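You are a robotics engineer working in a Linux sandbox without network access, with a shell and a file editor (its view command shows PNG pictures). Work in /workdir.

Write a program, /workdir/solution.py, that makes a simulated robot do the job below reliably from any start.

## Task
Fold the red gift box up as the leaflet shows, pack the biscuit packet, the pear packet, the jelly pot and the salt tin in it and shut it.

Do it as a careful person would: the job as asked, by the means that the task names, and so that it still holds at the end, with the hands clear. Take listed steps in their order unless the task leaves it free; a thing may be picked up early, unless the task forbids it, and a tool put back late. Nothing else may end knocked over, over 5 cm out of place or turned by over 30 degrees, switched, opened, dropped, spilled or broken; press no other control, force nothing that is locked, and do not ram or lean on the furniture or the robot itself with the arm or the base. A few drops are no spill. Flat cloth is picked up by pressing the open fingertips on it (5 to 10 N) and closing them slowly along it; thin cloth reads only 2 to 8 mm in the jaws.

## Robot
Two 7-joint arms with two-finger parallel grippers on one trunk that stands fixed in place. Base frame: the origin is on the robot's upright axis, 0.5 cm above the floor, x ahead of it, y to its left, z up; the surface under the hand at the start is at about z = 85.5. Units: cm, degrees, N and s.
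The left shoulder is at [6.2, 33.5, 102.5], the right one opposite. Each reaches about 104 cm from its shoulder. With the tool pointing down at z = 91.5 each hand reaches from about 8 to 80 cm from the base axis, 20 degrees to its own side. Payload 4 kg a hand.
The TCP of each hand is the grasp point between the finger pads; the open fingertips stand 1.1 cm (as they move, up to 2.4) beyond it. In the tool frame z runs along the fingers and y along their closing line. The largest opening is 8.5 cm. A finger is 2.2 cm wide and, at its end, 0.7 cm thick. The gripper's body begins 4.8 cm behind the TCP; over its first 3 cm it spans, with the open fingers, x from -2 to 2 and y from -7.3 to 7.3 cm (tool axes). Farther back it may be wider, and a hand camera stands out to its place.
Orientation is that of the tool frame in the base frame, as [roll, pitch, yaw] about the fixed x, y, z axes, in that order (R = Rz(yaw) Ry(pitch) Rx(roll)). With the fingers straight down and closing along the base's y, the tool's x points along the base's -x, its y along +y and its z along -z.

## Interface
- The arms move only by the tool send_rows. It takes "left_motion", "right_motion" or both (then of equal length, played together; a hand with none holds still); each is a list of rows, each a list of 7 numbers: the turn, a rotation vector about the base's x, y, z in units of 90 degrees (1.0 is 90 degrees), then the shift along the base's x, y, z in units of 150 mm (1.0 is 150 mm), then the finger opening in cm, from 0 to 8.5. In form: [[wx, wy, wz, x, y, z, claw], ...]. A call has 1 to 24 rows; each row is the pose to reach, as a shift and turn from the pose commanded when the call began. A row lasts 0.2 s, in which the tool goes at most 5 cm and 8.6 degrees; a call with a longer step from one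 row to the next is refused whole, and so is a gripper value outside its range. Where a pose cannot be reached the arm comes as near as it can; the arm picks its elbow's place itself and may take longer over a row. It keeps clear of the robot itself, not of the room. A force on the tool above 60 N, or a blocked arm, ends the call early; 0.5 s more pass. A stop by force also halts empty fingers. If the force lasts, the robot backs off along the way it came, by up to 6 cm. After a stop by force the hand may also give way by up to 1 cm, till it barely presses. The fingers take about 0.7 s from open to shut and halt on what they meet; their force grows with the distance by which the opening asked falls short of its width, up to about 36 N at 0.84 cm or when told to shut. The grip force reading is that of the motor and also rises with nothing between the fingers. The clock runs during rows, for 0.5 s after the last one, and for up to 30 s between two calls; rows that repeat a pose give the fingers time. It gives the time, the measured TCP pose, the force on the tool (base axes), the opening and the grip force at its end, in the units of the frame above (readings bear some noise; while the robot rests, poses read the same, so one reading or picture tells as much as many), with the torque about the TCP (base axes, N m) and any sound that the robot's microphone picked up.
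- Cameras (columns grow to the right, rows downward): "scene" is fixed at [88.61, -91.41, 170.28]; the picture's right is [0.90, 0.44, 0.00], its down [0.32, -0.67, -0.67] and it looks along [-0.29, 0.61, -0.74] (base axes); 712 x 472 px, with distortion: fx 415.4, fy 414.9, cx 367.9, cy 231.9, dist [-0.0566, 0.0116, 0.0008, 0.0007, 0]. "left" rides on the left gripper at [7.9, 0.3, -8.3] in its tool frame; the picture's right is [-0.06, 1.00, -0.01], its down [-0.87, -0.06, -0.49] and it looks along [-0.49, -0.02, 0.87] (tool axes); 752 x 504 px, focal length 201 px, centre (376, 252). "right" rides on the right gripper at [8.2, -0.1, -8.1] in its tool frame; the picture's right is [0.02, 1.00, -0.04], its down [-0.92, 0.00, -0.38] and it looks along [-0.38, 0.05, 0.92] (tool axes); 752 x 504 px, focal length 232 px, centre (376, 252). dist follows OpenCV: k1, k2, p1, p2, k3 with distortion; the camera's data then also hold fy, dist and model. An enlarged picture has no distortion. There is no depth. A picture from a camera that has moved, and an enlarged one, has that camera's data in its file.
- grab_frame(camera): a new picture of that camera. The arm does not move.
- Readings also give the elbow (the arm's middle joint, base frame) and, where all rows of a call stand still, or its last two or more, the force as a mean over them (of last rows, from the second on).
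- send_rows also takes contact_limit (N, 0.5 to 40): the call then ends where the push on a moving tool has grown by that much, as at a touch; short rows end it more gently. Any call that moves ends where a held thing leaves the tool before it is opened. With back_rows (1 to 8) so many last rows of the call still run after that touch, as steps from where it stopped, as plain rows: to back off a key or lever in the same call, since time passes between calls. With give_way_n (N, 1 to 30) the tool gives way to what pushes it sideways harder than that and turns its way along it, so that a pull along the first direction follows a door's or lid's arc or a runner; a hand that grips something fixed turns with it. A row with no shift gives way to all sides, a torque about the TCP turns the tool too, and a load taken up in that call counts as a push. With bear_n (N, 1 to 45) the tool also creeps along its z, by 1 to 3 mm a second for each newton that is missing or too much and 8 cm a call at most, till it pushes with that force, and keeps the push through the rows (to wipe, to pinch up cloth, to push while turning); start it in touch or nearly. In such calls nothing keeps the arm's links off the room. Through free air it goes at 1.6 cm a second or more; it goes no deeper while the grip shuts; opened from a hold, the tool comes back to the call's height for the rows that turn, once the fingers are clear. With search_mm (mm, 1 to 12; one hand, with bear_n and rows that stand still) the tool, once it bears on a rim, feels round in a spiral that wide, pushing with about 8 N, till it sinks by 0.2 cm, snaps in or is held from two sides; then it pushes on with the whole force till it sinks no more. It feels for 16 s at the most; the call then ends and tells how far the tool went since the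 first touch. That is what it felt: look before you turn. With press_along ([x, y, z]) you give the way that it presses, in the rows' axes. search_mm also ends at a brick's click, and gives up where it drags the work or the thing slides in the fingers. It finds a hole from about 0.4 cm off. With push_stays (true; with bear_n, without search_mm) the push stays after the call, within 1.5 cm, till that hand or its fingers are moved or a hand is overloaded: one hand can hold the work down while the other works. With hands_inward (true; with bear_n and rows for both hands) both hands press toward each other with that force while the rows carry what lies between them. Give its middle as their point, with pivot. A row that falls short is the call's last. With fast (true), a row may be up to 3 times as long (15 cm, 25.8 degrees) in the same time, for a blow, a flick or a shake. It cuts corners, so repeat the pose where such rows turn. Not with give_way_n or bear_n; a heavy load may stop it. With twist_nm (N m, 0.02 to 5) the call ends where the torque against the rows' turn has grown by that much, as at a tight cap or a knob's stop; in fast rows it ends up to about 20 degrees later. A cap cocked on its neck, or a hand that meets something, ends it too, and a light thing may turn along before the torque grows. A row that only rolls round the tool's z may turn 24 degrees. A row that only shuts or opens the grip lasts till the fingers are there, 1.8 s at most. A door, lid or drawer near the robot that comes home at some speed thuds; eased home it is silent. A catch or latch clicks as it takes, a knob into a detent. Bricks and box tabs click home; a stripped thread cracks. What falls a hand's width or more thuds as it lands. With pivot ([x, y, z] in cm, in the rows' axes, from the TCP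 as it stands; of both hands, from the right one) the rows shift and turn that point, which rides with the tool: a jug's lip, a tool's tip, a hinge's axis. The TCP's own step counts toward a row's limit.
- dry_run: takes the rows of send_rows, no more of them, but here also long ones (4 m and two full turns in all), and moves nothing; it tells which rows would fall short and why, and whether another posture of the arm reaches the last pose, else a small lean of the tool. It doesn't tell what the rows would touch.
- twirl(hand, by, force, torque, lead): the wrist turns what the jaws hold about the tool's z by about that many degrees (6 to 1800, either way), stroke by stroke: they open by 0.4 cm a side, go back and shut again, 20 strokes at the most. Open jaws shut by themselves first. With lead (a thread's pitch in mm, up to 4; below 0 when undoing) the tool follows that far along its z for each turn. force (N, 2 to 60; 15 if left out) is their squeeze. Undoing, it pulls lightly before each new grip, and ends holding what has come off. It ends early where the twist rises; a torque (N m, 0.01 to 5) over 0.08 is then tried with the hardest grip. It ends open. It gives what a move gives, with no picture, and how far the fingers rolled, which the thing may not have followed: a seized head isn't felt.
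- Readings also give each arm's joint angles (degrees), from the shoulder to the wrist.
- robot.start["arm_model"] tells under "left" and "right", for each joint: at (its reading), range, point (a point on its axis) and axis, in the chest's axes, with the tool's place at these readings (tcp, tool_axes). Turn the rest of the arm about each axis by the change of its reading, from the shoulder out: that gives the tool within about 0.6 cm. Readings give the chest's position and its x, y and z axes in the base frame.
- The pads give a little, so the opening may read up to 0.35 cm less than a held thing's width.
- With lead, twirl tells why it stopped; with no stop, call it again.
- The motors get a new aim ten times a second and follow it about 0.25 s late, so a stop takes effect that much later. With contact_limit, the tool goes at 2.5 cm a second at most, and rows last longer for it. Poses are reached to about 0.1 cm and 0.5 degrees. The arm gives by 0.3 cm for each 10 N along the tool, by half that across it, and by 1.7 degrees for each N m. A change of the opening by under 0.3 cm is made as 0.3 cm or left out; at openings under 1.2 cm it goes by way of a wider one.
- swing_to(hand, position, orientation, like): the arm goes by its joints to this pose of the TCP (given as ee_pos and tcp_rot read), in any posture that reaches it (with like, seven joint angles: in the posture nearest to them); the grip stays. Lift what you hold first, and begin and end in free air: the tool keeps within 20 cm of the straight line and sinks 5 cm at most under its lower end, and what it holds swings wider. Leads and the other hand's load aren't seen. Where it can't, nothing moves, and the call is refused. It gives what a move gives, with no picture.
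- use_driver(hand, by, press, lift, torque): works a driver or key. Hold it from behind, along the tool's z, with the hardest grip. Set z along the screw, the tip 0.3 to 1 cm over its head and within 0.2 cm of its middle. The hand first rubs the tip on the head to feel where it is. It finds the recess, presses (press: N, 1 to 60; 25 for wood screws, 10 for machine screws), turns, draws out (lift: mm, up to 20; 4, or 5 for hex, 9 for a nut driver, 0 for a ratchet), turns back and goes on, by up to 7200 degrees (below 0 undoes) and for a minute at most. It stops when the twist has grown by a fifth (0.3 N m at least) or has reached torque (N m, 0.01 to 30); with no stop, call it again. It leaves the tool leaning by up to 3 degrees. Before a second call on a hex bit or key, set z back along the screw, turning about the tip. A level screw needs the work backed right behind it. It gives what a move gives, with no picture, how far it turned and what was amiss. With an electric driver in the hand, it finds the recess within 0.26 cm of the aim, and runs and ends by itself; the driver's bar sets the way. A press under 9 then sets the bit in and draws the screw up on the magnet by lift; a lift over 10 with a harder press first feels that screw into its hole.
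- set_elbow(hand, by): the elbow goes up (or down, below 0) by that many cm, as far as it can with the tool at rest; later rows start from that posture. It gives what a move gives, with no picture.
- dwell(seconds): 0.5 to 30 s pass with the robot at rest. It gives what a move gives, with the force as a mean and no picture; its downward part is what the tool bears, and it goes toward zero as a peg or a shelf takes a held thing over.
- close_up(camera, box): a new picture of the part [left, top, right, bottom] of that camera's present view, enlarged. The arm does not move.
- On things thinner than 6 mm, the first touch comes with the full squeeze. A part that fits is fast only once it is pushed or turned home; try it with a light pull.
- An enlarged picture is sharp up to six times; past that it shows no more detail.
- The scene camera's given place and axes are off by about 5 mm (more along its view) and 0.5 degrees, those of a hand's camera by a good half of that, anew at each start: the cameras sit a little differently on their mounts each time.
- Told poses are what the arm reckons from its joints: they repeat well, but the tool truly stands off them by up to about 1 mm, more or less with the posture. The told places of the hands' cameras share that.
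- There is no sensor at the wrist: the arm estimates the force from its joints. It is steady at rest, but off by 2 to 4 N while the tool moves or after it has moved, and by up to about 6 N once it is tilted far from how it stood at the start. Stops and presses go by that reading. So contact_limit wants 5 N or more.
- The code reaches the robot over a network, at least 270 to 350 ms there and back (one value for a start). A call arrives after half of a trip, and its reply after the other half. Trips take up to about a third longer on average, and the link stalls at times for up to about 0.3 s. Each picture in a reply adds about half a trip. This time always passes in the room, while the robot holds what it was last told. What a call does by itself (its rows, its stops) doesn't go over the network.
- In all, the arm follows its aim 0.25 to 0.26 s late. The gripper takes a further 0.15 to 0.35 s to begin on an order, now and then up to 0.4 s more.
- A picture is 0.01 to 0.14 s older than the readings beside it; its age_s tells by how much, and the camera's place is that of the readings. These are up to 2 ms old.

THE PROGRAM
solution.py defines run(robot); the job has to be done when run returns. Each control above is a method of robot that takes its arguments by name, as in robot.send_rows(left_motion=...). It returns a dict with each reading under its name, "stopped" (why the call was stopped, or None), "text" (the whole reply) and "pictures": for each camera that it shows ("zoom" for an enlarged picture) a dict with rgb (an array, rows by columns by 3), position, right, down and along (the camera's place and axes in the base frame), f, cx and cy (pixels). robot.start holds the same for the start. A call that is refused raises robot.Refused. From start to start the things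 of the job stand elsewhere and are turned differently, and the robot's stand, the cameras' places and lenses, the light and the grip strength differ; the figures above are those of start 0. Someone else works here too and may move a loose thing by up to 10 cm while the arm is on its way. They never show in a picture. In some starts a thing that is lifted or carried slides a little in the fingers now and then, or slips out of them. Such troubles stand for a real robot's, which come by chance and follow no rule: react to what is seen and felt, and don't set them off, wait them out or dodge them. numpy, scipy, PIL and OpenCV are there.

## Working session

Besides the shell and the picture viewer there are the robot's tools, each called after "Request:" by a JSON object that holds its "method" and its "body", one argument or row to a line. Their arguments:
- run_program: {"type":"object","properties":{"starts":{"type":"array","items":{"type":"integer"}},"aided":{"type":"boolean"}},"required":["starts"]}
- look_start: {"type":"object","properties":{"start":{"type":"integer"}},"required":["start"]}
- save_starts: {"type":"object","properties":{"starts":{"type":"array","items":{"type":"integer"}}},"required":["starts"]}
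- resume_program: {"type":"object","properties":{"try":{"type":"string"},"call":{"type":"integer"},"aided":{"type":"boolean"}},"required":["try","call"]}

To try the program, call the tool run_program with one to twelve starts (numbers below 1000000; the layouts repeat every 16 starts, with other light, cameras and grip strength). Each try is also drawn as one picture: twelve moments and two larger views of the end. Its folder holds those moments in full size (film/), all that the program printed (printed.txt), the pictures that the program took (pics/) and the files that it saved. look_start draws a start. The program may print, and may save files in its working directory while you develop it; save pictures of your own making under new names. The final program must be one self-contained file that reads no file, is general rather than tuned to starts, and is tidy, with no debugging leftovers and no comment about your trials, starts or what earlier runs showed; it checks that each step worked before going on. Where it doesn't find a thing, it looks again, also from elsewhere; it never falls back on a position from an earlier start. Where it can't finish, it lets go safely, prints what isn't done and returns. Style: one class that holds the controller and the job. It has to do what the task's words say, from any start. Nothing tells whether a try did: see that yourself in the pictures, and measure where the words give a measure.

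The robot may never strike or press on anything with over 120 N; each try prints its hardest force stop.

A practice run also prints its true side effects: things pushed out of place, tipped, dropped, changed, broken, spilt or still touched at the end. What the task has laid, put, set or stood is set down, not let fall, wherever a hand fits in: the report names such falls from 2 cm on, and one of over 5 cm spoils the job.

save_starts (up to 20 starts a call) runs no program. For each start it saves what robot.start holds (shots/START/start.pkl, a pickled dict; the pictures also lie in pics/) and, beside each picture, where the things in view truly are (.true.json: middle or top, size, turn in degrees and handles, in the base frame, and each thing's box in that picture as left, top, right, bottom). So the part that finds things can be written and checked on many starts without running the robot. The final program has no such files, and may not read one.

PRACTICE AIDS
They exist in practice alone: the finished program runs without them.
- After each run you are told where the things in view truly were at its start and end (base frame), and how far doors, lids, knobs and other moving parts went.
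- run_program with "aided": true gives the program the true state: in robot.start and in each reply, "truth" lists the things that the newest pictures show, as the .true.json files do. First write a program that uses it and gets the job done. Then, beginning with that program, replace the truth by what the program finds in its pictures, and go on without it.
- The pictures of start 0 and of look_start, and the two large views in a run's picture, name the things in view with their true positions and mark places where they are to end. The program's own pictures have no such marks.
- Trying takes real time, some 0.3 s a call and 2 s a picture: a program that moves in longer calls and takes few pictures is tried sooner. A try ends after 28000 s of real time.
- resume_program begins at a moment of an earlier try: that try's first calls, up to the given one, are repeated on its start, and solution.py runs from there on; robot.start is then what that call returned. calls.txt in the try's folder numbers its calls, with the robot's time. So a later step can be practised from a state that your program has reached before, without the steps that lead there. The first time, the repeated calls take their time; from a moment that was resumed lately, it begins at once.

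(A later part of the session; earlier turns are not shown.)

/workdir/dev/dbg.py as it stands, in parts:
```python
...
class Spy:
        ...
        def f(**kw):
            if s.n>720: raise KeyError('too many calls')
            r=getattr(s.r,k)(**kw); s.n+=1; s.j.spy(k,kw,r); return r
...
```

View /workdir/pics/m.png

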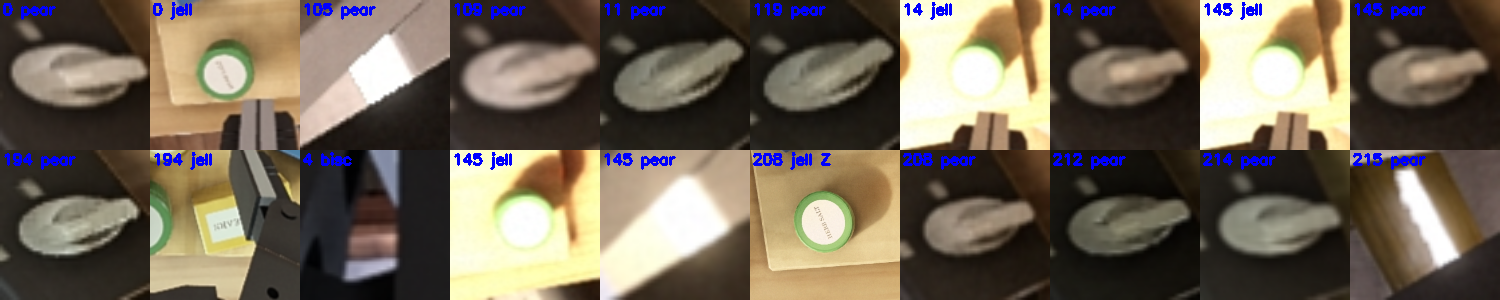

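```bash
cd /workdir; ls pics | head -40; ls runs | head -8; for d in $(ls runs | head -12); do ls runs/$d/pics 2>/dev/null | grep zoom.png | head -4 | sed "s#^#$d/#"; done | head -20
```

```text
m.png
m1.png
m2.png
m_right0.png
m_right1.png
m_right2.png
m_right3.png
m_scene0.png
m_scene1.png
m_scene2.png
m_scene3.png
002_start0
003_start0
004_start0
005_start0
006_start0
007_start0
008_start0
009_start0
002_start0/003_zoom.png
002_start0/007_zoom.png
003_start0/008_zoom.png
003_start0/009_zoom.png
003_start0/010_zoom.png
003_start0/011_zoom.png
004_start0/003_zoom.png
004_start0/008_zoom.png
004_start0/018_zoom.png
004_start0/022_zoom.png
005_start0/008_zoom.png
005_start0/012_zoom.png
005_start0/015_zoom.png
005_start0/019_zoom.png
012_start0/024_zoom.png
```

```bash
cd /workdir; python3 - <<'E'
import cv2,numpy as np
fs=['002_start0/003','002_start0/007','003_start0/008','003_start0/009','003_start0/010','003_start0/011']
T=[cv2.resize(cv2.imread('runs/'+f.replace('/','/pics/')+'_zoom.png'),(600,402)) for f in fs]
cv2.imwrite('pics/m.png',np.vstack([np.hstack(T[:3]),np.hstack(T[3:])]))
E
```

```text
(no output)
```

View /workdir/pics/m.png

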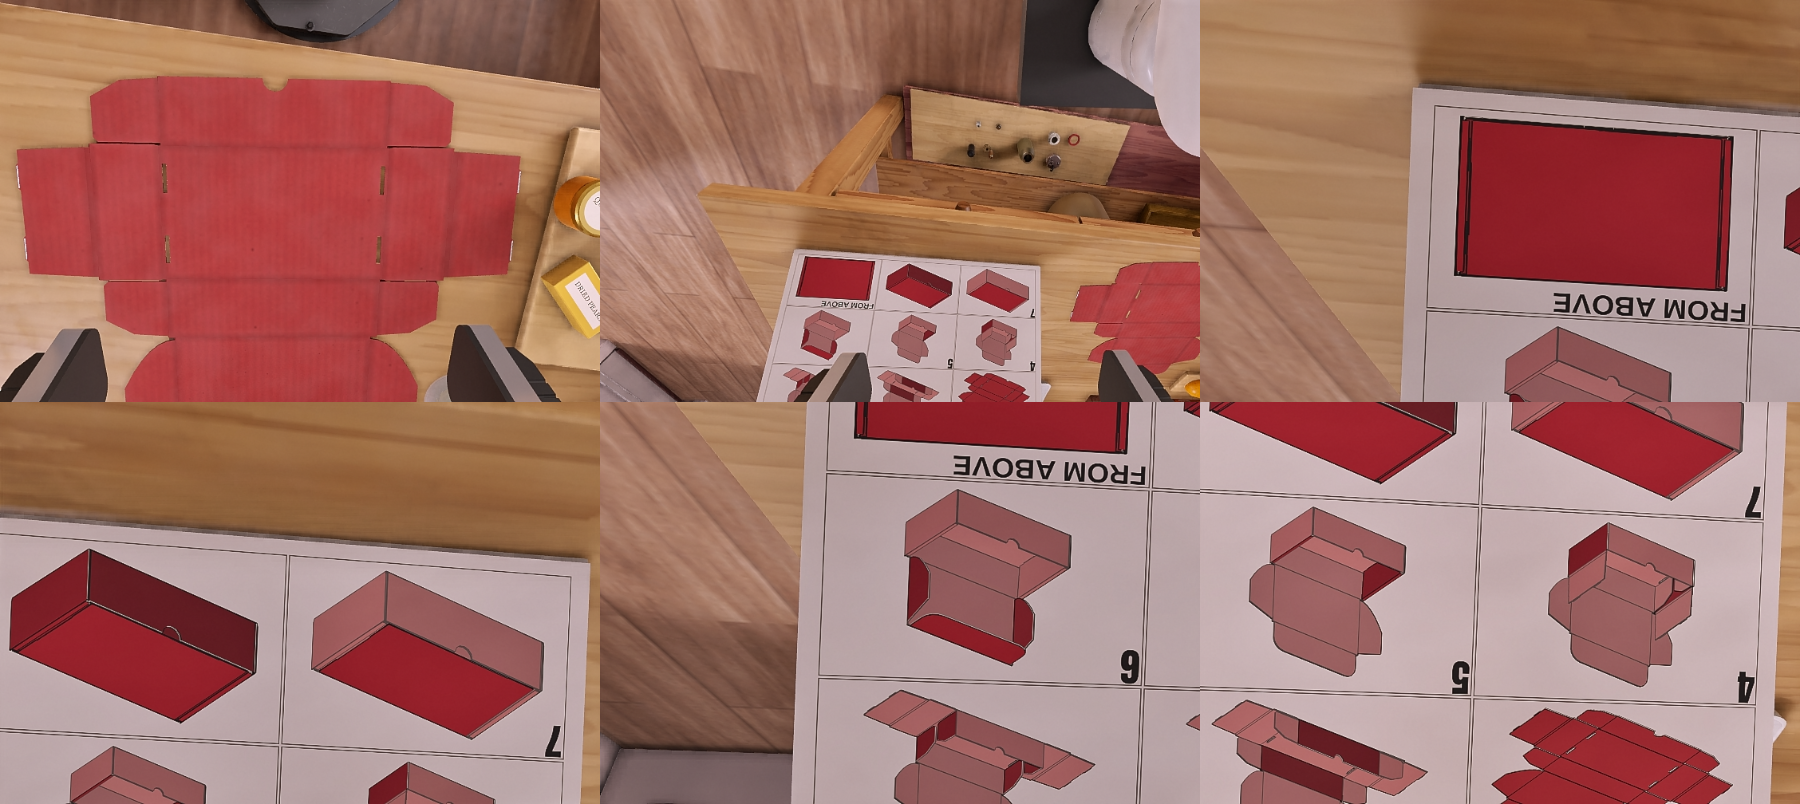

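```bash
cd /workdir; ./build final; wc -l solution.py; python3 -m pyflakes solution.py 2>&1 | head; grep -nE "open\(|pickle|truth|print\(|import |class |TODO|start [0-9]|layout|trial[^s]" solution.py; awk 'length>130' solution.py | wc -l; python3 - <<'E'
import ast,re
s=open('/workdir/solution.py').read(); t=ast.parse(s)
names=[n.name for n in ast.walk(t) if isinstance(n,ast.FunctionDef)]+[x.id for n in t.body if isinstance(n,ast.Assign) for x in ast.walk(n.targets[0]) if isinstance(x,ast.Name)]
print('unused',[n for n in names if len(re.findall(r'\b'+n+r'\b',s))<2])
E
ls runs | sed 's/.*start//' | sort -n | uniq | tail -14 | paste -sd' '; md5sum solution.py; cp solution.py final_v1.py.txt
```

```text
1515 solution.py
python3.13: No module named pyflakes
7:import contextlib
8:import functools
9:import itertools
10:import re
11:from collections import namedtuple
13:import cv2
14:import numpy as np
15:from scipy.ndimage import map_coordinates
16:from scipy.optimize import least_squares
17:from scipy.spatial.transform import Rotation
324:class GiftBoxJob:
609:            trials = [trial for trial in trials if np.linalg.norm((trial - self.box)[:2]) < reach]
610:            scores = [self.overlap(views, trial, self.folds) for trial in trials]
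1509:            print(f"Stopped: {trouble}. Not done: {', '.join(what for what in steps if what not in self.done)}.")
1511:            print("The box is folded, packed and shut.")
2
unused ['__init__']
177 178 194 208 212 213 214 215 216 217 219 220 221 223
3bcf8a3f906e740551094db030b91473  solution.py
```

Request:
{"method": "run_program", "body": {
  "starts": [1600,1601,1602,1603,1604,1605,1607,1609,1610,1611,1614,1615]
}}

```text
start 1600: the program ran to its end; ended at 934 s after 418 calls; force stops 0; side effects: none; picture: runs/073_start1600/film.png
truly, at the start (base frame, cm): red gift box middle [51.0, -11.0, 85.6], turned -90.0 degrees; biscuit packet middle [57.9, 25.7, 88.0], turned 13.0 degrees; red gift box inside top [51.4, -11.0, 85.7], turned -90.0 degrees; pear packet middle [58.0, 16.9, 87.9], turned 37.0 degrees; jelly pot middle [49.5, 16.2, 88.5], turned 45.0 degrees; salt tin middle [47.8, 25.2, 88.0], turned 12.0 degrees; red gift box front wall middle [42.0, -11.0, 85.6], turned to 0.0 degrees (shut 90.0, open 0.0); red gift box left front ear middle [42.2, 1.6, 85.6], turned to -0.0 degrees (shut 90.0, open 0.0); red gift box left outer wall middle [51.1, 2.0, 85.6], turned to 0.0 degrees (shut 90.0, open 0.0); red gift box right front ear middle [42.1, -23.5, 85.6], turned to -0.0 degrees (shut 90.0, open 0.0); red gift box back wall middle [60.0, -11.1, 85.6], turned to -0.0 degrees (shut 90.0, open 0.0); red gift box left wall top middle [51.1, 5.1, 85.6], turned to 0.0 degrees (shut 90.0, open 0.0); red gift box right outer wall middle [50.9, -24.0, 85.6], turned to 0.0 degrees (shut 90.0, open 0.0); red gift box left back ear middle [59.9, 1.5, 85.6], turned to 0.0 degrees (shut 90.0, open 0.0); red gift box left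 inner wall middle [51.1, 8.2, 85.6], turned to 0.0 degrees (shut 90.0, open 0.0); red gift box right wall top middle [50.9, -27.1, 85.6], turned to 0.0 degrees (shut 90.0, open 0.0)
truly, at the end (base frame, cm): red gift box middle [50.9, -9.3, 85.6], turned -89.0 degrees; biscuit packet middle [51.0, -3.3, 87.0], turned 0.0 degrees; red gift box inside top [51.3, -9.3, 85.7], turned -89.0 degrees; pear packet middle [51.6, -15.7, 86.8], turned 3.0 degrees; jelly pot middle [53.8, -9.7, 87.4], turned 41.0 degrees; salt tin middle [48.7, -9.9, 87.0], turned 17.0 degrees; red gift box left wall top middle [50.8, 0.6, 91.4], turned to 89.9 degrees (shut 90.0, open 0.0); serving board middle [55.1, 21.7, 86.1], turned -98.0 degrees; red gift box left outer wall middle [50.8, 0.8, 88.5], turned to 89.6 degrees (shut 90.0, open 0.0); red gift box left inner wall middle [50.8, 0.3, 88.6], turned to 90.0 degrees (shut 90.0, open 0.0); red gift box left lid wing middle [50.7, -0.1, 89.0], turned to 93.1 degrees (shut 90.0, open 0.0); red gift box right wall top middle [51.1, -19.1, 91.4], turned to 89.2 degrees (shut 90.0, open 0.0); red gift box right lid wing middle [50.9, -18.4, 89.0], turned to 92.8 degrees (shut 90.0, open 0.0); red gift box right outer wall middle [51.1, -19.4, 88.5], turned to 89.6 degrees (shut 90.0, open 0.0); red gift box right inner wall middle [51.1, -18.9, 88.6], turned to 91.0 degrees (shut 90.0, open 0.0); red gift box right front ear middle [47.6, -19.2, 88.4], turned to 89.5 degrees (shut 90.0, open 0.0)
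truly, parts that move: red gift box front wall turns from 90 (shut) to 0 (open) degrees: 0 at the start, 0 to 150.1 on the way, 89.4 at the end; red gift box left front ear turns from 90 (shut) to 0 (open) degrees: -0 at the start, -27.7 to 155.8 on the way, 89.5 at the end; red gift box left outer wall turns from 90 (shut) to 0 (open) degrees: 0 at the start, -0.2 to 90.4 on the way, 89.6 at the end; red gift box right front ear turns from 90 (shut) to 0 (open) degrees: -0 at the start, -27.7 to 151.5 on the way, 89.5 at the end; red gift box back wall turns from 90 (shut) to 0 (open) degrees: -0 at the start, -0 to 91.8 on the way, 90.8 at the end; red gift box left wall top turns from 90 (shut) to 0 (open) degrees: 0 at the start, 0 to 103.6 on the way, 89.9 at the end; red gift box right outer wall turns from 90 (shut) to 0 (open) degrees: 0 at the start, 0 to 90.4 on the way, 89.6 at the end; red gift box left back ear turns from 90 (shut) to 0 (open) degrees: 0 at the start, 0 to 151.6 on the way, 89.6 at the end
The box is folded, packed and shut.

start 1601: the program ran to its end; ended at 973 s after 430 calls; force stops 0; side effects: none; picture: runs/073_start1601/film.png
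truly, at the start (base frame, cm): red gift box middle [44.8, -17.8, 85.6], turned -115.0 degrees; biscuit packet middle [51.8, 12.4, 88.1], turned -133.0 degrees; red gift box inside top [45.2, -18.0, 85.7], turned -115.0 degrees; pear packet middle [52.6, 23.0, 88.0], turned 176.0 degrees; jelly pot middle [42.5, 24.2, 88.3], turned 106.0 degrees; salt tin middle [41.9, 13.4, 88.1], turned 12.0 degrees; red gift box front wall middle [36.7, -14.0, 85.6], turned to 0.0 degrees (shut 90.0, open 0.0); red gift box back wall middle [52.9, -21.7, 85.6], turned to -0.0 degrees (shut 90.0, open 0.0); red gift box left outer wall middle [50.4, -6.1, 85.6], turned to 0.0 degrees (shut 90.0, open 0.0); red gift box right outer wall middle [39.2, -29.5, 85.6], turned to 0.0 degrees (shut 90.0, open 0.0); red gift box left front ear middle [42.2, -2.7, 85.6], turned to -0.0 degrees (shut 90.0, open 0.0); red gift box right front ear middle [31.4, -25.3, 85.6], turned to -0.0 degrees (shut 90.0, open 0.0); red gift box left wall top middle [51.7, -3.2, 85.6], turned to 0.0 degrees (shut 90.0, open 0.0); red gift box right wall top middle [37.9, -32.4, 85.6], turned to 0.0 degrees (shut 90.0, open 0.0); red gift box left back ear middle [58.2, -10.3, 85.6], turned to 0.0 degrees (shut 90.0, open 0.0); red gift box right back ear middle [47.4, -32.9, 85.6], turned to 0.0 degrees (shut 90.0, open 0.0)
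truly, at the end (base frame, cm): red gift box middle [49.6, -13.9, 85.6], turned -100.0 degrees; biscuit packet middle [51.1, -8.0, 87.1], turned 168.0 degrees; red gift box inside top [50.0, -14.0, 85.7], turned -100.0 degrees; pear packet middle [49.0, -20.2, 87.0], turned 172.0 degrees; jelly pot middle [52.6, -14.8, 87.3], turned 109.0 degrees; salt tin middle [48.0, -13.8, 87.0], turned 10.0 degrees; serving board middle [49.1, 17.2, 86.1], turned -99.0 degrees; red gift box left wall top middle [51.4, -4.2, 91.4], turned to 91.4 degrees (shut 90.0, open 0.0); red gift box left front ear middle [48.0, -3.6, 88.4], turned to 89.5 degrees (shut 90.0, open 0.0); red gift box left outer wall middle [51.4, -4.0, 88.5], turned to 89.5 degrees (shut 90.0, open 0.0); red gift box left lid wing middle [51.2, -4.9, 89.0], turned to 93.6 degrees (shut 90.0, open 0.0); red gift box left inner wall middle [51.3, -4.5, 88.6], turned to 87.8 degrees (shut 90.0, open 0.0); juice glass middle [65.5, 6.4, 89.9], turned 45.0 degrees; red gift box right wall top middle [47.9, -23.6, 91.4], turned to 91.0 degrees (shut 90.0, open 0.0); juice glass middle [66.6, 18.7, 89.9], turned 114.0 degrees; red gift box right lid wing middle [47.9, -22.9, 89.0], turned to 92.6 degrees (shut 90.0, open 0.0)
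truly, parts that move: red gift box front wall turns from 90 (shut) to 0 (open) degrees: 0 at the start, 0 to 150 on the way, 89.5 at the end; red gift box back wall turns from 90 (shut) to 0 (open) degrees: -0 at the start, -0 to 91.8 on the way, 90.5 at the end; red gift box left outer wall turns from 90 (shut) to 0 (open) degrees: 0 at the start, 0 to 90.4 on the way, 89.5 at the end; red gift box right outer wall turns from 90 (shut) to 0 (open) degrees: 0 at the start, 0 to 90.4 on the way, 89.6 at the end; red gift box left front ear turns from 90 (shut) to 0 (open) degrees: -0 at the start, -27.7 to 150 on the way, 89.5 at the end; red gift box right front ear turns from 90 (shut) to 0 (open) degrees: -0 at the start, -27.7 to 151.8 on the way, 89.5 at the end; red gift box left wall top turns from 90 (shut) to 0 (open) degrees: 0 at the start, 0 to 103.6 on the way, 91.4 at the end; red gift box right wall top turns from 90 (shut) to 0 (open) degrees: 0 at the start, 0 to 103.9 on the way, 91 at the end
The box is folded, packed and shut.

start 1602: the program ran to its end; ended at 956 s after 410 calls; force stops 0; side effects: none; picture: runs/073_start1602/film.png
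truly, at the start (base frame, cm): red gift box middle [42.5, -22.0, 86.6], turned -99.0 degrees; biscuit packet middle [53.6, 4.9, 88.9], turned 146.0 degrees; red gift box inside top [42.9, -22.0, 86.7], turned -99.0 degrees; pear packet middle [44.0, 7.4, 88.9], turned 95.0 degrees; jelly pot middle [54.5, 16.2, 89.4], turned 53.0 degrees; salt tin middle [47.8, 19.1, 89.1], turned 7.0 degrees; serving board middle [50.8, 11.2, 87.1], turned 169.0 degrees; red gift box left inner wall middle [45.5, -3.0, 86.6], turned to 0.0 degrees (shut 90.0, open 0.0); juice glass middle [64.0, 1.9, 90.8], turned 73.0 degrees; red gift box left wall top middle [45.0, -6.0, 86.6], turned to 0.0 degrees (shut 90.0, open 0.0); juice glass middle [67.7, 16.5, 90.8], turned 104.0 degrees; red gift box left outer wall middle [44.5, -9.1, 86.6], turned to 0.0 degrees (shut 90.0, open 0.0); red gift box front wall middle [33.6, -20.6, 86.6], turned to 0.0 degrees (shut 90.0, open 0.0); red gift box left front ear middle [35.7, -8.2, 86.6], turned to -0.0 degrees (shut 90.0, open 0.0); red gift box left back ear middle [53.2, -11.0, 86.6], turned to 0.0 degrees (shut 90.0, open 0.0); red gift box right front ear middle [31.8, -33.0, 86.6], turned to -0.0 degrees (shut 90.0, open 0.0)
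truly, at the end (base frame, cm): red gift box middle [42.1, -20.5, 86.6], turned -133.0 degrees; biscuit packet middle [46.4, -16.3, 87.9], turned 135.0 degrees; red gift box inside top [42.4, -20.8, 86.7], turned -133.0 degrees; pear packet middle [37.9, -25.6, 87.9], turned 139.0 degrees; jelly pot middle [43.9, -22.8, 88.4], turned 54.0 degrees; salt tin middle [40.2, -19.3, 88.1], turned 5.0 degrees; juice glass middle [64.0, 1.9, 90.8], turned 73.0 degrees; serving board middle [50.8, 11.2, 87.1], turned 169.0 degrees; red gift box left wall top middle [48.8, -13.3, 92.4], turned to 89.3 degrees (shut 90.0, open 0.0); red gift box left front ear middle [46.3, -10.9, 89.3], turned to 89.5 degrees (shut 90.0, open 0.0); red gift box left outer wall middle [49.0, -13.1, 89.5], turned to 89.6 degrees (shut 90.0, open 0.0); red gift box left lid wing middle [48.3, -13.7, 90.0], turned to 91.2 degrees (shut 90.0, open 0.0); red gift box left inner wall middle [48.6, -13.5, 89.5], turned to 90.7 degrees (shut 90.0, open 0.0); red gift box right wall top middle [35.4, -27.7, 92.4], turned to 90.0 degrees (shut 90.0, open 0.0); juice glass middle [67.7, 16.5, 90.8], turned 104.0 degrees; red gift box right lid wing middle [35.8, -27.1, 90.0], turned to 93.0 degrees (shut 90.0, open 0.0)
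truly, parts that move: red gift box left inner wall turns from 90 (shut) to 0 (open) degrees: 0 at the start, 0 to 105.2 on the way, 90.7 at the end; red gift box left wall top turns from 90 (shut) to 0 (open) degrees: 0 at the start, 0 to 103.8 on the way, 89.3 at the end; red gift box left outer wall turns from 90 (shut) to 0 (open) degrees: 0 at the start, 0 to 90.4 on the way, 89.6 at the end; red gift box front wall turns from 90 (shut) to 0 (open) degrees: 0 at the start, 0 to 148.8 on the way, 89.4 at the end; red gift box left front ear turns from 90 (shut) to 0 (open) degrees: -0 at the start, -27.2 to 152 on the way, 89.5 at the end; red gift box left back ear turns from 90 (shut) to 0 (open) degrees: 0 at the start, 0 to 150.4 on the way, 89.6 at the end; red gift box right front ear turns from 90 (shut) to 0 (open) degrees: -0 at the start, -27.2 to 150.1 on the way, 89.5 at the end; red gift box back wall turns from 90 (shut) to 0 (open) degrees: -0 at the start, -0 to 91.8 on the way, 90.5 at the end
The box is folded, packed and shut.

start 1603: the program ran to its end; ended at 962 s after 407 calls; force stops 0; side effects: none; picture: runs/073_start1603/film.png
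truly, at the start (base frame, cm): red gift box middle [46.1, -26.4, 85.3], turned -127.0 degrees; biscuit packet middle [48.1, 15.7, 87.7], turned 84.0 degrees; red gift box inside top [46.4, -26.6, 85.4], turned -127.0 degrees; pear packet middle [40.2, 18.8, 87.7], turned -20.0 degrees; jelly pot middle [40.8, 8.8, 88.0], turned 2.0 degrees; salt tin middle [47.2, 7.8, 87.7], turned 45.0 degrees; serving board middle [44.2, 12.7, 85.8], turned 3.0 degrees; juice glass middle [61.4, 11.3, 89.6], turned 91.0 degrees; red gift box front wall middle [38.9, -20.9, 85.3], turned to 0.0 degrees (shut 90.0, open 0.0); juice glass middle [61.8, -0.7, 89.6], turned 78.0 degrees; red gift box right front ear middle [31.4, -31.0, 85.3], turned to -0.0 degrees (shut 90.0, open 0.0); red gift box left front ear middle [46.6, -11.0, 85.3], turned to -0.0 degrees (shut 90.0, open 0.0); red gift box right outer wall middle [38.2, -36.7, 85.3], turned to 0.0 degrees (shut 90.0, open 0.0); red gift box left outer wall middle [53.9, -16.0, 85.3], turned to 0.0 degrees (shut 90.0, open 0.0); red gift box back wall middle [53.2, -31.8, 85.3], turned to -0.0 degrees (shut 90.0, open 0.0); red gift box right wall top middle [36.3, -39.2, 85.3], turned to 0.0 degrees (shut 90.0, open 0.0)
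truly, at the end (base frame, cm): red gift box middle [51.7, -18.3, 85.3], turned -101.0 degrees; biscuit packet middle [53.1, -12.3, 86.8], turned -12.0 degrees; red gift box inside top [52.1, -18.4, 85.4], turned -101.0 degrees; pear packet middle [50.8, -24.7, 86.7], turned -10.0 degrees; jelly pot middle [54.3, -19.1, 87.0], turned -2.0 degrees; salt tin middle [49.3, -18.1, 86.7], turned 49.0 degrees; serving board middle [44.2, 12.7, 85.8], turned 3.0 degrees; juice glass middle [61.4, 11.3, 89.6], turned 91.0 degrees; red gift box left wall top middle [53.6, -8.6, 91.1], turned to 90.5 degrees (shut 90.0, open 0.0); juice glass middle [61.8, -0.8, 89.6], turned 78.0 degrees; red gift box left front ear middle [50.3, -8.0, 88.1], turned to 89.5 degrees (shut 90.0, open 0.0); red gift box left outer wall middle [53.7, -8.4, 88.3], turned to 89.6 degrees (shut 90.0, open 0.0); red gift box right wall top middle [49.8, -28.0, 91.2], turned to 90.3 degrees (shut 90.0, open 0.0); red gift box left lid wing middle [53.4, -9.3, 88.8], turned to 92.7 degrees (shut 90.0, open 0.0); red gift box left inner wall middle [53.6, -8.9, 88.3], turned to 89.5 degrees (shut 90.0, open 0.0); red gift box right lid wing middle [49.9, -27.3, 88.8], turned to 91.7 degrees (shut 90.0, open 0.0)
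truly, parts that move: red gift box front wall turns from 90 (shut) to 0 (open) degrees: 0 at the start, 0 to 150.7 on the way, 89.5 at the end; red gift box right front ear turns from 90 (shut) to 0 (open) degrees: -0 at the start, -29.8 to 147.5 on the way, 89.5 at the end; red gift box left front ear turns from 90 (shut) to 0 (open) degrees: -0 at the start, -29.8 to 154.8 on the way, 89.5 at the end; red gift box right outer wall turns from 90 (shut) to 0 (open) degrees: 0 at the start, 0 to 90.4 on the way, 89.6 at the end; red gift box left outer wall turns from 90 (shut) to 0 (open) degrees: 0 at the start, -0.2 to 90.4 on the way, 89.6 at the end; red gift box back wall turns from 90 (shut) to 0 (open) degrees: -0 at the start, -0 to 91.8 on the way, 90.5 at the end; red gift box right wall top turns from 90 (shut) to 0 (open) degrees: 0 at the start, 0 to 103.4 on the way, 90.3 at the end; red gift box left wall top turns from 90 (shut) to 0 (open) degrees: 0 at the start, 0 to 103.6 on the way, 90.5 at the end
The box is folded, packed and shut.

start 1604: the program ran to its end; ended at 1023 s after 443 calls; force stops 0; side effects: none; picture: runs/073_start1604/film.png
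truly, at the start (base frame, cm): red gift box middle [57.2, -29.8, 85.4], turned -92.0 degrees; biscuit packet middle [62.2, 14.5, 87.9], turned -105.0 degrees; red gift box inside top [57.6, -29.8, 85.5], turned -92.0 degrees; pear packet middle [57.5, 5.9, 87.7], turned 65.0 degrees; jelly pot middle [52.7, 18.9, 88.1], turned 28.0 degrees; salt tin middle [52.2, 7.4, 87.7], turned -125.0 degrees; red gift box front wall middle [48.2, -29.5, 85.4], turned to 0.0 degrees (shut 90.0, open 0.0); red gift box left front ear middle [48.8, -16.9, 85.4], turned to -0.0 degrees (shut 90.0, open 0.0); red gift box left outer wall middle [57.6, -16.8, 85.4], turned to 0.0 degrees (shut 90.0, open 0.0); red gift box right front ear middle [47.9, -42.0, 85.4], turned to -0.0 degrees (shut 90.0, open 0.0); serving board middle [57.0, 11.2, 85.9], turned -102.0 degrees; red gift box left wall top middle [57.7, -13.7, 85.4], turned to 0.0 degrees (shut 90.0, open 0.0); red gift box left inner wall middle [57.8, -10.6, 85.4], turned to 0.0 degrees (shut 90.0, open 0.0); red gift box right outer wall middle [56.7, -42.8, 85.4], turned to 0.0 degrees (shut 90.0, open 0.0); red gift box back wall middle [66.2, -30.1, 85.4], turned to -0.0 degrees (shut 90.0, open 0.0); red gift box right wall top middle [56.6, -45.9, 85.4], turned to 0.0 degrees (shut 90.0, open 0.0)
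truly, at the end (base frame, cm): red gift box middle [53.7, -18.6, 85.4], turned -110.0 degrees; biscuit packet middle [56.2, -13.1, 86.8], turned -22.0 degrees; red gift box inside top [54.1, -18.8, 85.5], turned -110.0 degrees; pear packet middle [51.8, -24.8, 86.7], turned 161.0 degrees; jelly pot middle [56.4, -19.9, 87.1], turned 28.0 degrees; salt tin middle [51.8, -18.3, 86.7], turned -127.0 degrees; serving board middle [57.0, 11.2, 85.9], turned -102.0 degrees; red gift box left wall top middle [57.1, -9.4, 91.2], turned to 90.2 degrees (shut 90.0, open 0.0); red gift box right wall top middle [50.2, -27.9, 91.2], turned to 89.7 degrees (shut 90.0, open 0.0); red gift box left outer wall middle [57.2, -9.1, 88.3], turned to 89.6 degrees (shut 90.0, open 0.0); red gift box left inner wall middle [57.0, -9.6, 88.3], turned to 89.8 degrees (shut 90.0, open 0.0); red gift box left lid wing middle [56.8, -10.1, 88.8], turned to 94.1 degrees (shut 90.0, open 0.0); juice glass middle [72.7, 4.6, 89.5], turned 54.0 degrees; red gift box right lid wing middle [50.4, -27.1, 88.8], turned to 93.8 degrees (shut 90.0, open 0.0); red gift box right outer wall middle [50.2, -28.1, 88.3], turned to 89.6 degrees (shut 90.0, open 0.0); red gift box right inner wall middle [50.3, -27.6, 88.3], turned to 90.6 degrees (shut 90.0, open 0.0)
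truly, parts that move: red gift box front wall turns from 90 (shut) to 0 (open) degrees: 0 at the start, 0 to 151.2 on the way, 89.8 at the end; red gift box left front ear turns from 90 (shut) to 0 (open) degrees: -0 at the start, -32.8 to 163.7 on the way, 89.5 at the end; red gift box left outer wall turns from 90 (shut) to 0 (open) degrees: 0 at the start, 0 to 90.5 on the way, 89.6 at the end; red gift box right front ear turns from 90 (shut) to 0 (open) degrees: -0 at the start, -32.8 to 152.5 on the way, 89.6 at the end; red gift box left wall top turns from 90 (shut) to 0 (open) degrees: 0 at the start, 0 to 103.1 on the way, 90.2 at the end; red gift box left inner wall turns from 90 (shut) to 0 (open) degrees: 0 at the start, 0 to 107.2 on the way, 89.8 at the end; red gift box right outer wall turns from 90 (shut) to 0 (open) degrees: 0 at the start, 0 to 90.4 on the way, 89.6 at the end; red gift box back wall turns from 90 (shut) to 0 (open) degrees: -0 at the start, -0 to 91.8 on the way, 90.6 at the end
The box is folded, packed and shut.

start 1605: the program ran to its end; ended at 935 s after 409 calls; force stops 0; side effects: none; picture: runs/073_start1605/film.png
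truly, at the start (base frame, cm): red gift box middle [49.8, -20.2, 86.3], turned -71.0 degrees; biscuit packet middle [54.8, 17.4, 88.6], turned 27.0 degrees; red gift box inside top [50.2, -20.0, 86.4], turned -71.0 degrees; pear packet middle [52.3, 8.9, 88.5], turned 43.0 degrees; jelly pot middle [43.6, 6.4, 88.8], turned 179.0 degrees; salt tin middle [41.1, 15.6, 88.7], turned 34.0 degrees; serving board middle [50.2, 12.5, 86.7], turned -83.0 degrees; red gift box left front ear middle [37.3, -11.3, 86.3], turned to -0.0 degrees (shut 90.0, open 0.0); red gift box left outer wall middle [45.5, -7.9, 86.3], turned to 0.0 degrees (shut 90.0, open 0.0); red gift box front wall middle [41.3, -23.2, 86.3], turned to 0.0 degrees (shut 90.0, open 0.0); raclette cheese slice middle [41.9, 37.7, 86.9]; red gift box left wall top middle [44.4, -5.0, 86.3], turned to 0.0 degrees (shut 90.0, open 0.0); cheese plate middle [45.7, 37.7, 86.5], turned 90.0 degrees; raclette cheese slice middle [49.5, 37.7, 86.9]; red gift box left inner wall middle [43.4, -2.0, 86.3], turned to 0.0 degrees (shut 90.0, open 0.0); red gift box left back ear middle [54.0, -5.4, 86.3], turned to 0.0 degrees (shut 90.0, open 0.0)
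truly, at the end (base frame, cm): red gift box middle [50.1, -19.7, 86.3], turned -106.0 degrees; biscuit packet middle [52.2, -13.9, 87.6], turned -16.0 degrees; red gift box inside top [50.5, -19.8, 86.4], turned -106.0 degrees; pear packet middle [48.9, -25.9, 87.5], turned -14.0 degrees; jelly pot middle [52.9, -20.7, 87.9], turned -169.0 degrees; salt tin middle [47.9, -19.3, 87.7], turned 38.0 degrees; serving board middle [50.2, 12.5, 86.7], turned -83.0 degrees; red gift box left wall top middle [52.8, -10.2, 92.1], turned to 90.6 degrees (shut 90.0, open 0.0); red gift box left front ear middle [49.5, -9.2, 89.0], turned to 89.5 degrees (shut 90.0, open 0.0); red gift box left outer wall middle [52.9, -9.9, 89.2], turned to 89.6 degrees (shut 90.0, open 0.0); red gift box right wall top middle [47.5, -29.2, 92.1], turned to 90.0 degrees (shut 90.0, open 0.0); red gift box left lid wing middle [52.5, -10.8, 89.7], turned to 92.0 degrees (shut 90.0, open 0.0); red gift box left inner wall middle [52.7, -10.4, 89.2], turned to 89.4 degrees (shut 90.0, open 0.0); juice glass middle [69.0, 4.8, 90.2], turned 90.0 degrees; red gift box right lid wing middle [47.6, -28.5, 89.7], turned to 91.9 degrees (shut 90.0, open 0.0); red gift box right outer wall middle [47.4, -29.4, 89.2], turned to 89.6 degrees (shut 90.0, open 0.0)
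truly, parts that move: red gift box left front ear turns from 90 (shut) to 0 (open) degrees: -0 at the start, -27.7 to 154.7 on the way, 89.5 at the end; red gift box left outer wall turns from 90 (shut) to 0 (open) degrees: 0 at the start, 0 to 90.5 on the way, 89.6 at the end; red gift box front wall turns from 90 (shut) to 0 (open) degrees: 0 at the start, 0 to 149.6 on the way, 89.5 at the end; red gift box left wall top turns from 90 (shut) to 0 (open) degrees: 0 at the start, 0 to 103.5 on the way, 90.6 at the end; red gift box left inner wall turns from 90 (shut) to 0 (open) degrees: 0 at the start, 0 to 105.4 on the way, 89.4 at the end; red gift box left back ear turns from 90 (shut) to 0 (open) degrees: 0 at the start, 0 to 154.6 on the way, 89.6 at the end; red gift box back wall turns from 90 (shut) to 0 (open) degrees: -0 at the start, -0 to 91.8 on the way, 90.7 at the end; red gift box right front ear turns from 90 (shut) to 0 (open) degrees: -0 at the start, -27.7 to 154.4 on the way, 89.5 at the end
The box is folded, packed and shut.

start 1607: the program ran to its end; ended at 1002 s after 438 calls; force stops 0; side effects: none; picture: runs/073_start1607/film.png
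truly, at the start (base frame, cm): red gift box middle [52.4, -7.1, 86.3], turned -86.0 degrees; biscuit packet middle [54.4, 29.0, 88.6], turned -18.0 degrees; red gift box inside top [52.8, -7.0, 86.4], turned -86.0 degrees; pear packet middle [57.4, 21.7, 88.6], turned 163.0 degrees; jelly pot middle [45.0, 28.7, 88.9], turned -169.0 degrees; salt tin middle [46.9, 21.4, 88.7], turned -116.0 degrees; red gift box front wall middle [43.5, -7.6, 86.3], turned to 0.0 degrees (shut 90.0, open 0.0); red gift box left front ear middle [42.8, 4.9, 86.3], turned to -0.0 degrees (shut 90.0, open 0.0); red gift box right front ear middle [44.4, -20.1, 86.3], turned to -0.0 degrees (shut 90.0, open 0.0); red gift box left outer wall middle [51.6, 5.9, 86.3], turned to 0.0 degrees (shut 90.0, open 0.0); red gift box right outer wall middle [53.3, -20.0, 86.3], turned to 0.0 degrees (shut 90.0, open 0.0); red gift box back wall middle [61.4, -6.5, 86.3], turned to -0.0 degrees (shut 90.0, open 0.0); red gift box left wall top middle [51.4, 9.0, 86.3], turned to 0.0 degrees (shut 90.0, open 0.0); red gift box right wall top middle [53.5, -23.2, 86.3], turned to 0.0 degrees (shut 90.0, open 0.0); red gift box left inner wall middle [51.2, 12.1, 86.3], turned to 0.0 degrees (shut 90.0, open 0.0); red gift box left back ear middle [60.5, 6.0, 86.3], turned to 0.0 degrees (shut 90.0, open 0.0)
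truly, at the end (base frame, cm): red gift box middle [49.9, -4.2, 86.3], turned -92.0 degrees; biscuit packet middle [50.5, 2.0, 87.6], turned -5.0 degrees; red gift box inside top [50.3, -4.2, 86.4], turned -92.0 degrees; pear packet middle [50.2, -11.0, 87.5], turned -178.0 degrees; jelly pot middle [52.9, -4.7, 87.9], turned -149.0 degrees; salt tin middle [47.8, -4.6, 87.7], turned -117.0 degrees; serving board middle [51.1, 24.8, 86.8], turned -78.0 degrees; red gift box left wall top middle [50.2, 5.7, 92.1], turned to 90.9 degrees (shut 90.0, open 0.0); red gift box left outer wall middle [50.2, 5.9, 89.2], turned to 89.6 degrees (shut 90.0, open 0.0); red gift box left inner wall middle [50.2, 5.5, 89.2], turned to 89.1 degrees (shut 90.0, open 0.0); red gift box left lid wing middle [50.1, 4.9, 89.7], turned to 93.8 degrees (shut 90.0, open 0.0); red gift box left front ear middle [46.8, 5.8, 89.1], turned to 89.5 degrees (shut 90.0, open 0.0); red gift box right wall top middle [49.7, -14.0, 92.1], turned to 89.5 degrees (shut 90.0, open 0.0); juice glass middle [66.6, 12.1, 90.7], turned 91.0 degrees; juice glass middle [69.4, 22.5, 90.7], turned 112.0 degrees; red gift box right lid wing middle [49.6, -13.5, 89.7], turned to 88.6 degrees (shut 90.0, open 0.0)
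truly, parts that move: red gift box front wall turns from 90 (shut) to 0 (open) degrees: 0 at the start, 0 to 152.5 on the way, 89.6 at the end; red gift box left front ear turns from 90 (shut) to 0 (open) degrees: -0 at the start, -38.7 to 153.2 on the way, 89.5 at the end; red gift box right front ear turns from 90 (shut) to 0 (open) degrees: -0 at the start, -38.7 to 149.5 on the way, 89.5 at the end; red gift box left outer wall turns from 90 (shut) to 0 (open) degrees: 0 at the start, -0.3 to 90.4 on the way, 89.6 at the end; red gift box right outer wall turns from 90 (shut) to 0 (open) degrees: 0 at the start, 0 to 90.5 on the way, 89.6 at the end; red gift box back wall turns from 90 (shut) to 0 (open) degrees: -0 at the start, -0 to 91.8 on the way, 90.6 at the end; red gift box left wall top turns from 90 (shut) to 0 (open) degrees: 0 at the start, 0 to 103.6 on the way, 90.9 at the end; red gift box right wall top turns from 90 (shut) to 0 (open) degrees: 0 at the start, 0 to 103.7 on the way, 89.5 at the end
The box is folded, packed and shut.

start 1609: the program ran to its end; ended at 967 s after 411 calls; force stops 0; side effects: none; picture: runs/073_start1609/film.png
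truly, at the start (base frame, cm): red gift box middle [52.1, -17.2, 85.9], turned -95.0 degrees; biscuit packet middle [54.0, 11.8, 88.3], turned -38.0 degrees; red gift box inside top [52.5, -17.2, 86.0], turned -95.0 degrees; pear packet middle [62.5, 14.0, 88.2], turned -149.0 degrees; jelly pot middle [60.0, 21.8, 88.7], turned 1.0 degrees; salt tin middle [51.2, 24.5, 88.2], turned -26.0 degrees; serving board middle [57.7, 17.6, 86.4], turned -177.0 degrees; red gift box front wall middle [43.2, -16.5, 85.9], turned to 0.0 degrees (shut 90.0, open 0.0); red gift box right front ear middle [42.3, -29.0, 85.9], turned to 0.0 degrees (shut 90.0, open 0.0); red gift box left inner wall middle [53.6, 2.0, 85.9], turned to 0.0 degrees (shut 90.0, open 0.0); red gift box left front ear middle [44.3, -4.0, 85.9], turned to 0.0 degrees (shut 90.0, open 0.0); red gift box right outer wall middle [51.0, -30.1, 85.9], turned to 0.0 degrees (shut 90.0, open 0.0); red gift box left wall top middle [53.4, -1.1, 85.9], turned to 0.0 degrees (shut 90.0, open 0.0); red gift box right wall top middle [50.8, -33.3, 85.9], turned to 0.0 degrees (shut 90.0, open 0.0); raclette cheese slice middle [54.4, 38.9, 86.6]; red gift box left outer wall middle [53.1, -4.2, 85.9], turned to 0.0 degrees (shut 90.0, open 0.0)
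truly, at the end (base frame, cm): red gift box middle [53.0, -13.3, 85.9], turned -94.0 degrees; biscuit packet middle [53.9, -7.1, 87.3], turned -5.0 degrees; red gift box inside top [53.4, -13.4, 86.0], turned -94.0 degrees; pear packet middle [52.8, -19.6, 87.2], turned 178.0 degrees; jelly pot middle [55.9, -13.6, 87.6], turned 6.0 degrees; salt tin middle [50.8, -13.3, 87.2], turned -29.0 degrees; red gift box left wall top middle [53.8, -3.5, 91.7], turned to 91.5 degrees (shut 90.0, open 0.0); serving board middle [57.7, 17.6, 86.4], turned -177.0 degrees; red gift box left front ear middle [50.4, -3.2, 88.7], turned to 89.5 degrees (shut 90.0, open 0.0); red gift box left outer wall middle [53.8, -3.3, 88.8], turned to 89.6 degrees (shut 90.0, open 0.0); red gift box left inner wall middle [53.8, -3.7, 88.8], turned to 88.5 degrees (shut 90.0, open 0.0); red gift box right wall top middle [52.3, -23.2, 91.7], turned to 90.9 degrees (shut 90.0, open 0.0); red gift box left lid wing middle [53.6, -4.3, 89.3], turned to 94.7 degrees (shut 90.0, open 0.0); red gift box right lid wing middle [52.2, -22.4, 89.3], turned to 93.0 degrees (shut 90.0, open 0.0); red gift box right outer wall middle [52.2, -23.4, 88.8], turned to 89.6 degrees (shut 90.0, open 0.0); red gift box right inner wall middle [52.3, -22.9, 88.9], turned to 89.4 degrees (shut 90.0, open 0.0)
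truly, parts that move: red gift box front wall turns from 90 (shut) to 0 (open) degrees: 0 at the start, -3.9 to 150 on the way, 89.6 at the end; red gift box right front ear turns from 90 (shut) to 0 (open) degrees: 0 at the start, -27.7 to 150.3 on the way, 89.5 at the end; red gift box left inner wall turns from 90 (shut) to 0 (open) degrees: 0 at the start, 0 to 106.5 on the way, 88.5 at the end; red gift box left front ear turns from 90 (shut) to 0 (open) degrees: 0 at the start, -27.7 to 150 on the way, 89.5 at the end; red gift box right outer wall turns from 90 (shut) to 0 (open) degrees: 0 at the start, 0 to 90.4 on the way, 89.6 at the end; red gift box left wall top turns from 90 (shut) to 0 (open) degrees: 0 at the start, 0 to 103.6 on the way, 91.5 at the end; red gift box right wall top turns from 90 (shut) to 0 (open) degrees: 0 at the start, 0 to 103.6 on the way, 90.9 at the end; red gift box left outer wall turns from 90 (shut) to 0 (open) degrees: 0 at the start, -0.2 to 90.4 on the way, 89.6 at the end
The box is folded, packed and shut.

start 1610: the program ran to its end; ended at 970 s after 422 calls; force stops 0; side effects: none; picture: runs/073_start1610/film.png
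truly, at the start (base frame, cm): red gift box middle [49.6, -19.5, 86.0], turned -122.0 degrees; biscuit packet middle [55.8, 22.8, 88.3], turned -122.0 degrees; red gift box inside top [50.0, -19.7, 86.1], turned -122.0 degrees; pear packet middle [52.1, 14.1, 88.3], turned 145.0 degrees; jelly pot middle [46.6, 22.7, 88.7], turned 173.0 degrees; salt tin middle [44.6, 16.8, 88.4], turned 17.0 degrees; serving board middle [49.5, 19.5, 86.5], turned -101.0 degrees; red gift box front wall middle [42.0, -14.8, 86.0], turned to 0.0 degrees (shut 90.0, open 0.0); red gift box left front ear middle [48.7, -4.2, 86.0], turned to -0.0 degrees (shut 90.0, open 0.0); red gift box right front ear middle [35.5, -25.5, 86.0], turned to -0.0 degrees (shut 90.0, open 0.0); red gift box left outer wall middle [56.5, -8.4, 86.0], turned to 0.0 degrees (shut 90.0, open 0.0); red gift box right outer wall middle [42.8, -30.5, 86.0], turned to 0.0 degrees (shut 90.0, open 0.0); red gift box back wall middle [57.3, -24.2, 86.0], turned to -0.0 degrees (shut 90.0, open 0.0); red gift box left wall top middle [58.1, -5.8, 86.0], turned to 0.0 degrees (shut 90.0, open 0.0); raclette cheese slice middle [45.5, 41.5, 86.7]; red gift box right wall top middle [41.2, -33.2, 86.0], turned to 0.0 degrees (shut 90.0, open 0.0)
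truly, at the end (base frame, cm): red gift box middle [52.7, -12.3, 86.0], turned -92.0 degrees; biscuit packet middle [53.4, -6.3, 87.3], turned -2.0 degrees; red gift box inside top [53.1, -12.3, 86.1], turned -92.0 degrees; pear packet middle [53.1, -18.8, 87.3], turned -179.0 degrees; jelly pot middle [55.6, -12.8, 87.8], turned 135.0 degrees; salt tin middle [50.7, -12.5, 87.5], turned 22.0 degrees; serving board middle [49.5, 19.5, 86.5], turned -101.0 degrees; red gift box left wall top middle [53.0, -2.5, 91.8], turned to 91.0 degrees (shut 90.0, open 0.0); red gift box left front ear middle [49.6, -2.4, 88.8], turned to 89.5 degrees (shut 90.0, open 0.0); red gift box left outer wall middle [53.0, -2.2, 88.9], turned to 89.6 degrees (shut 90.0, open 0.0); red gift box left inner wall middle [53.0, -2.7, 89.0], turned to 88.9 degrees (shut 90.0, open 0.0); red gift box left lid wing middle [52.9, -3.2, 89.4], turned to 93.2 degrees (shut 90.0, open 0.0); red gift box right wall top middle [52.4, -22.2, 91.8], turned to 90.7 degrees (shut 90.0, open 0.0); red gift box right lid wing middle [52.3, -21.4, 89.4], turned to 93.5 degrees (shut 90.0, open 0.0); red gift box right outer wall middle [52.4, -22.4, 88.9], turned to 89.6 degrees (shut 90.0, open 0.0); red gift box right inner wall middle [52.4, -22.0, 89.0], turned to 89.6 degrees (shut 90.0, open 0.0)
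truly, parts that move: red gift box front wall turns from 90 (shut) to 0 (open) degrees: 0 at the start, 0 to 150.3 on the way, 89.6 at the end; red gift box left front ear turns from 90 (shut) to 0 (open) degrees: -0 at the start, -28.2 to 151.1 on the way, 89.5 at the end; red gift box right front ear turns from 90 (shut) to 0 (open) degrees: -0 at the start, -28.2 to 149.9 on the way, 89.5 at the end; red gift box left outer wall turns from 90 (shut) to 0 (open) degrees: 0 at the start, -0.2 to 90.6 on the way, 89.6 at the end; red gift box right outer wall turns from 90 (shut) to 0 (open) degrees: 0 at the start, 0 to 90.5 on the way, 89.6 at the end; red gift box back wall turns from 90 (shut) to 0 (open) degrees: -0 at the start, -0 to 91.8 on the way, 90.5 at the end; red gift box left wall top turns from 90 (shut) to 0 (open) degrees: 0 at the start, 0 to 103.1 on the way, 91 at the end; red gift box right wall top turns from 90 (shut) to 0 (open) degrees: 0 at the start, 0 to 103.6 on the way, 90.7 at the end
The box is folded, packed and shut.

start 1611: the program ran to its end; ended at 995 s after 423 calls; force stops 0; side effects: none; picture: runs/073_start1611/film.png
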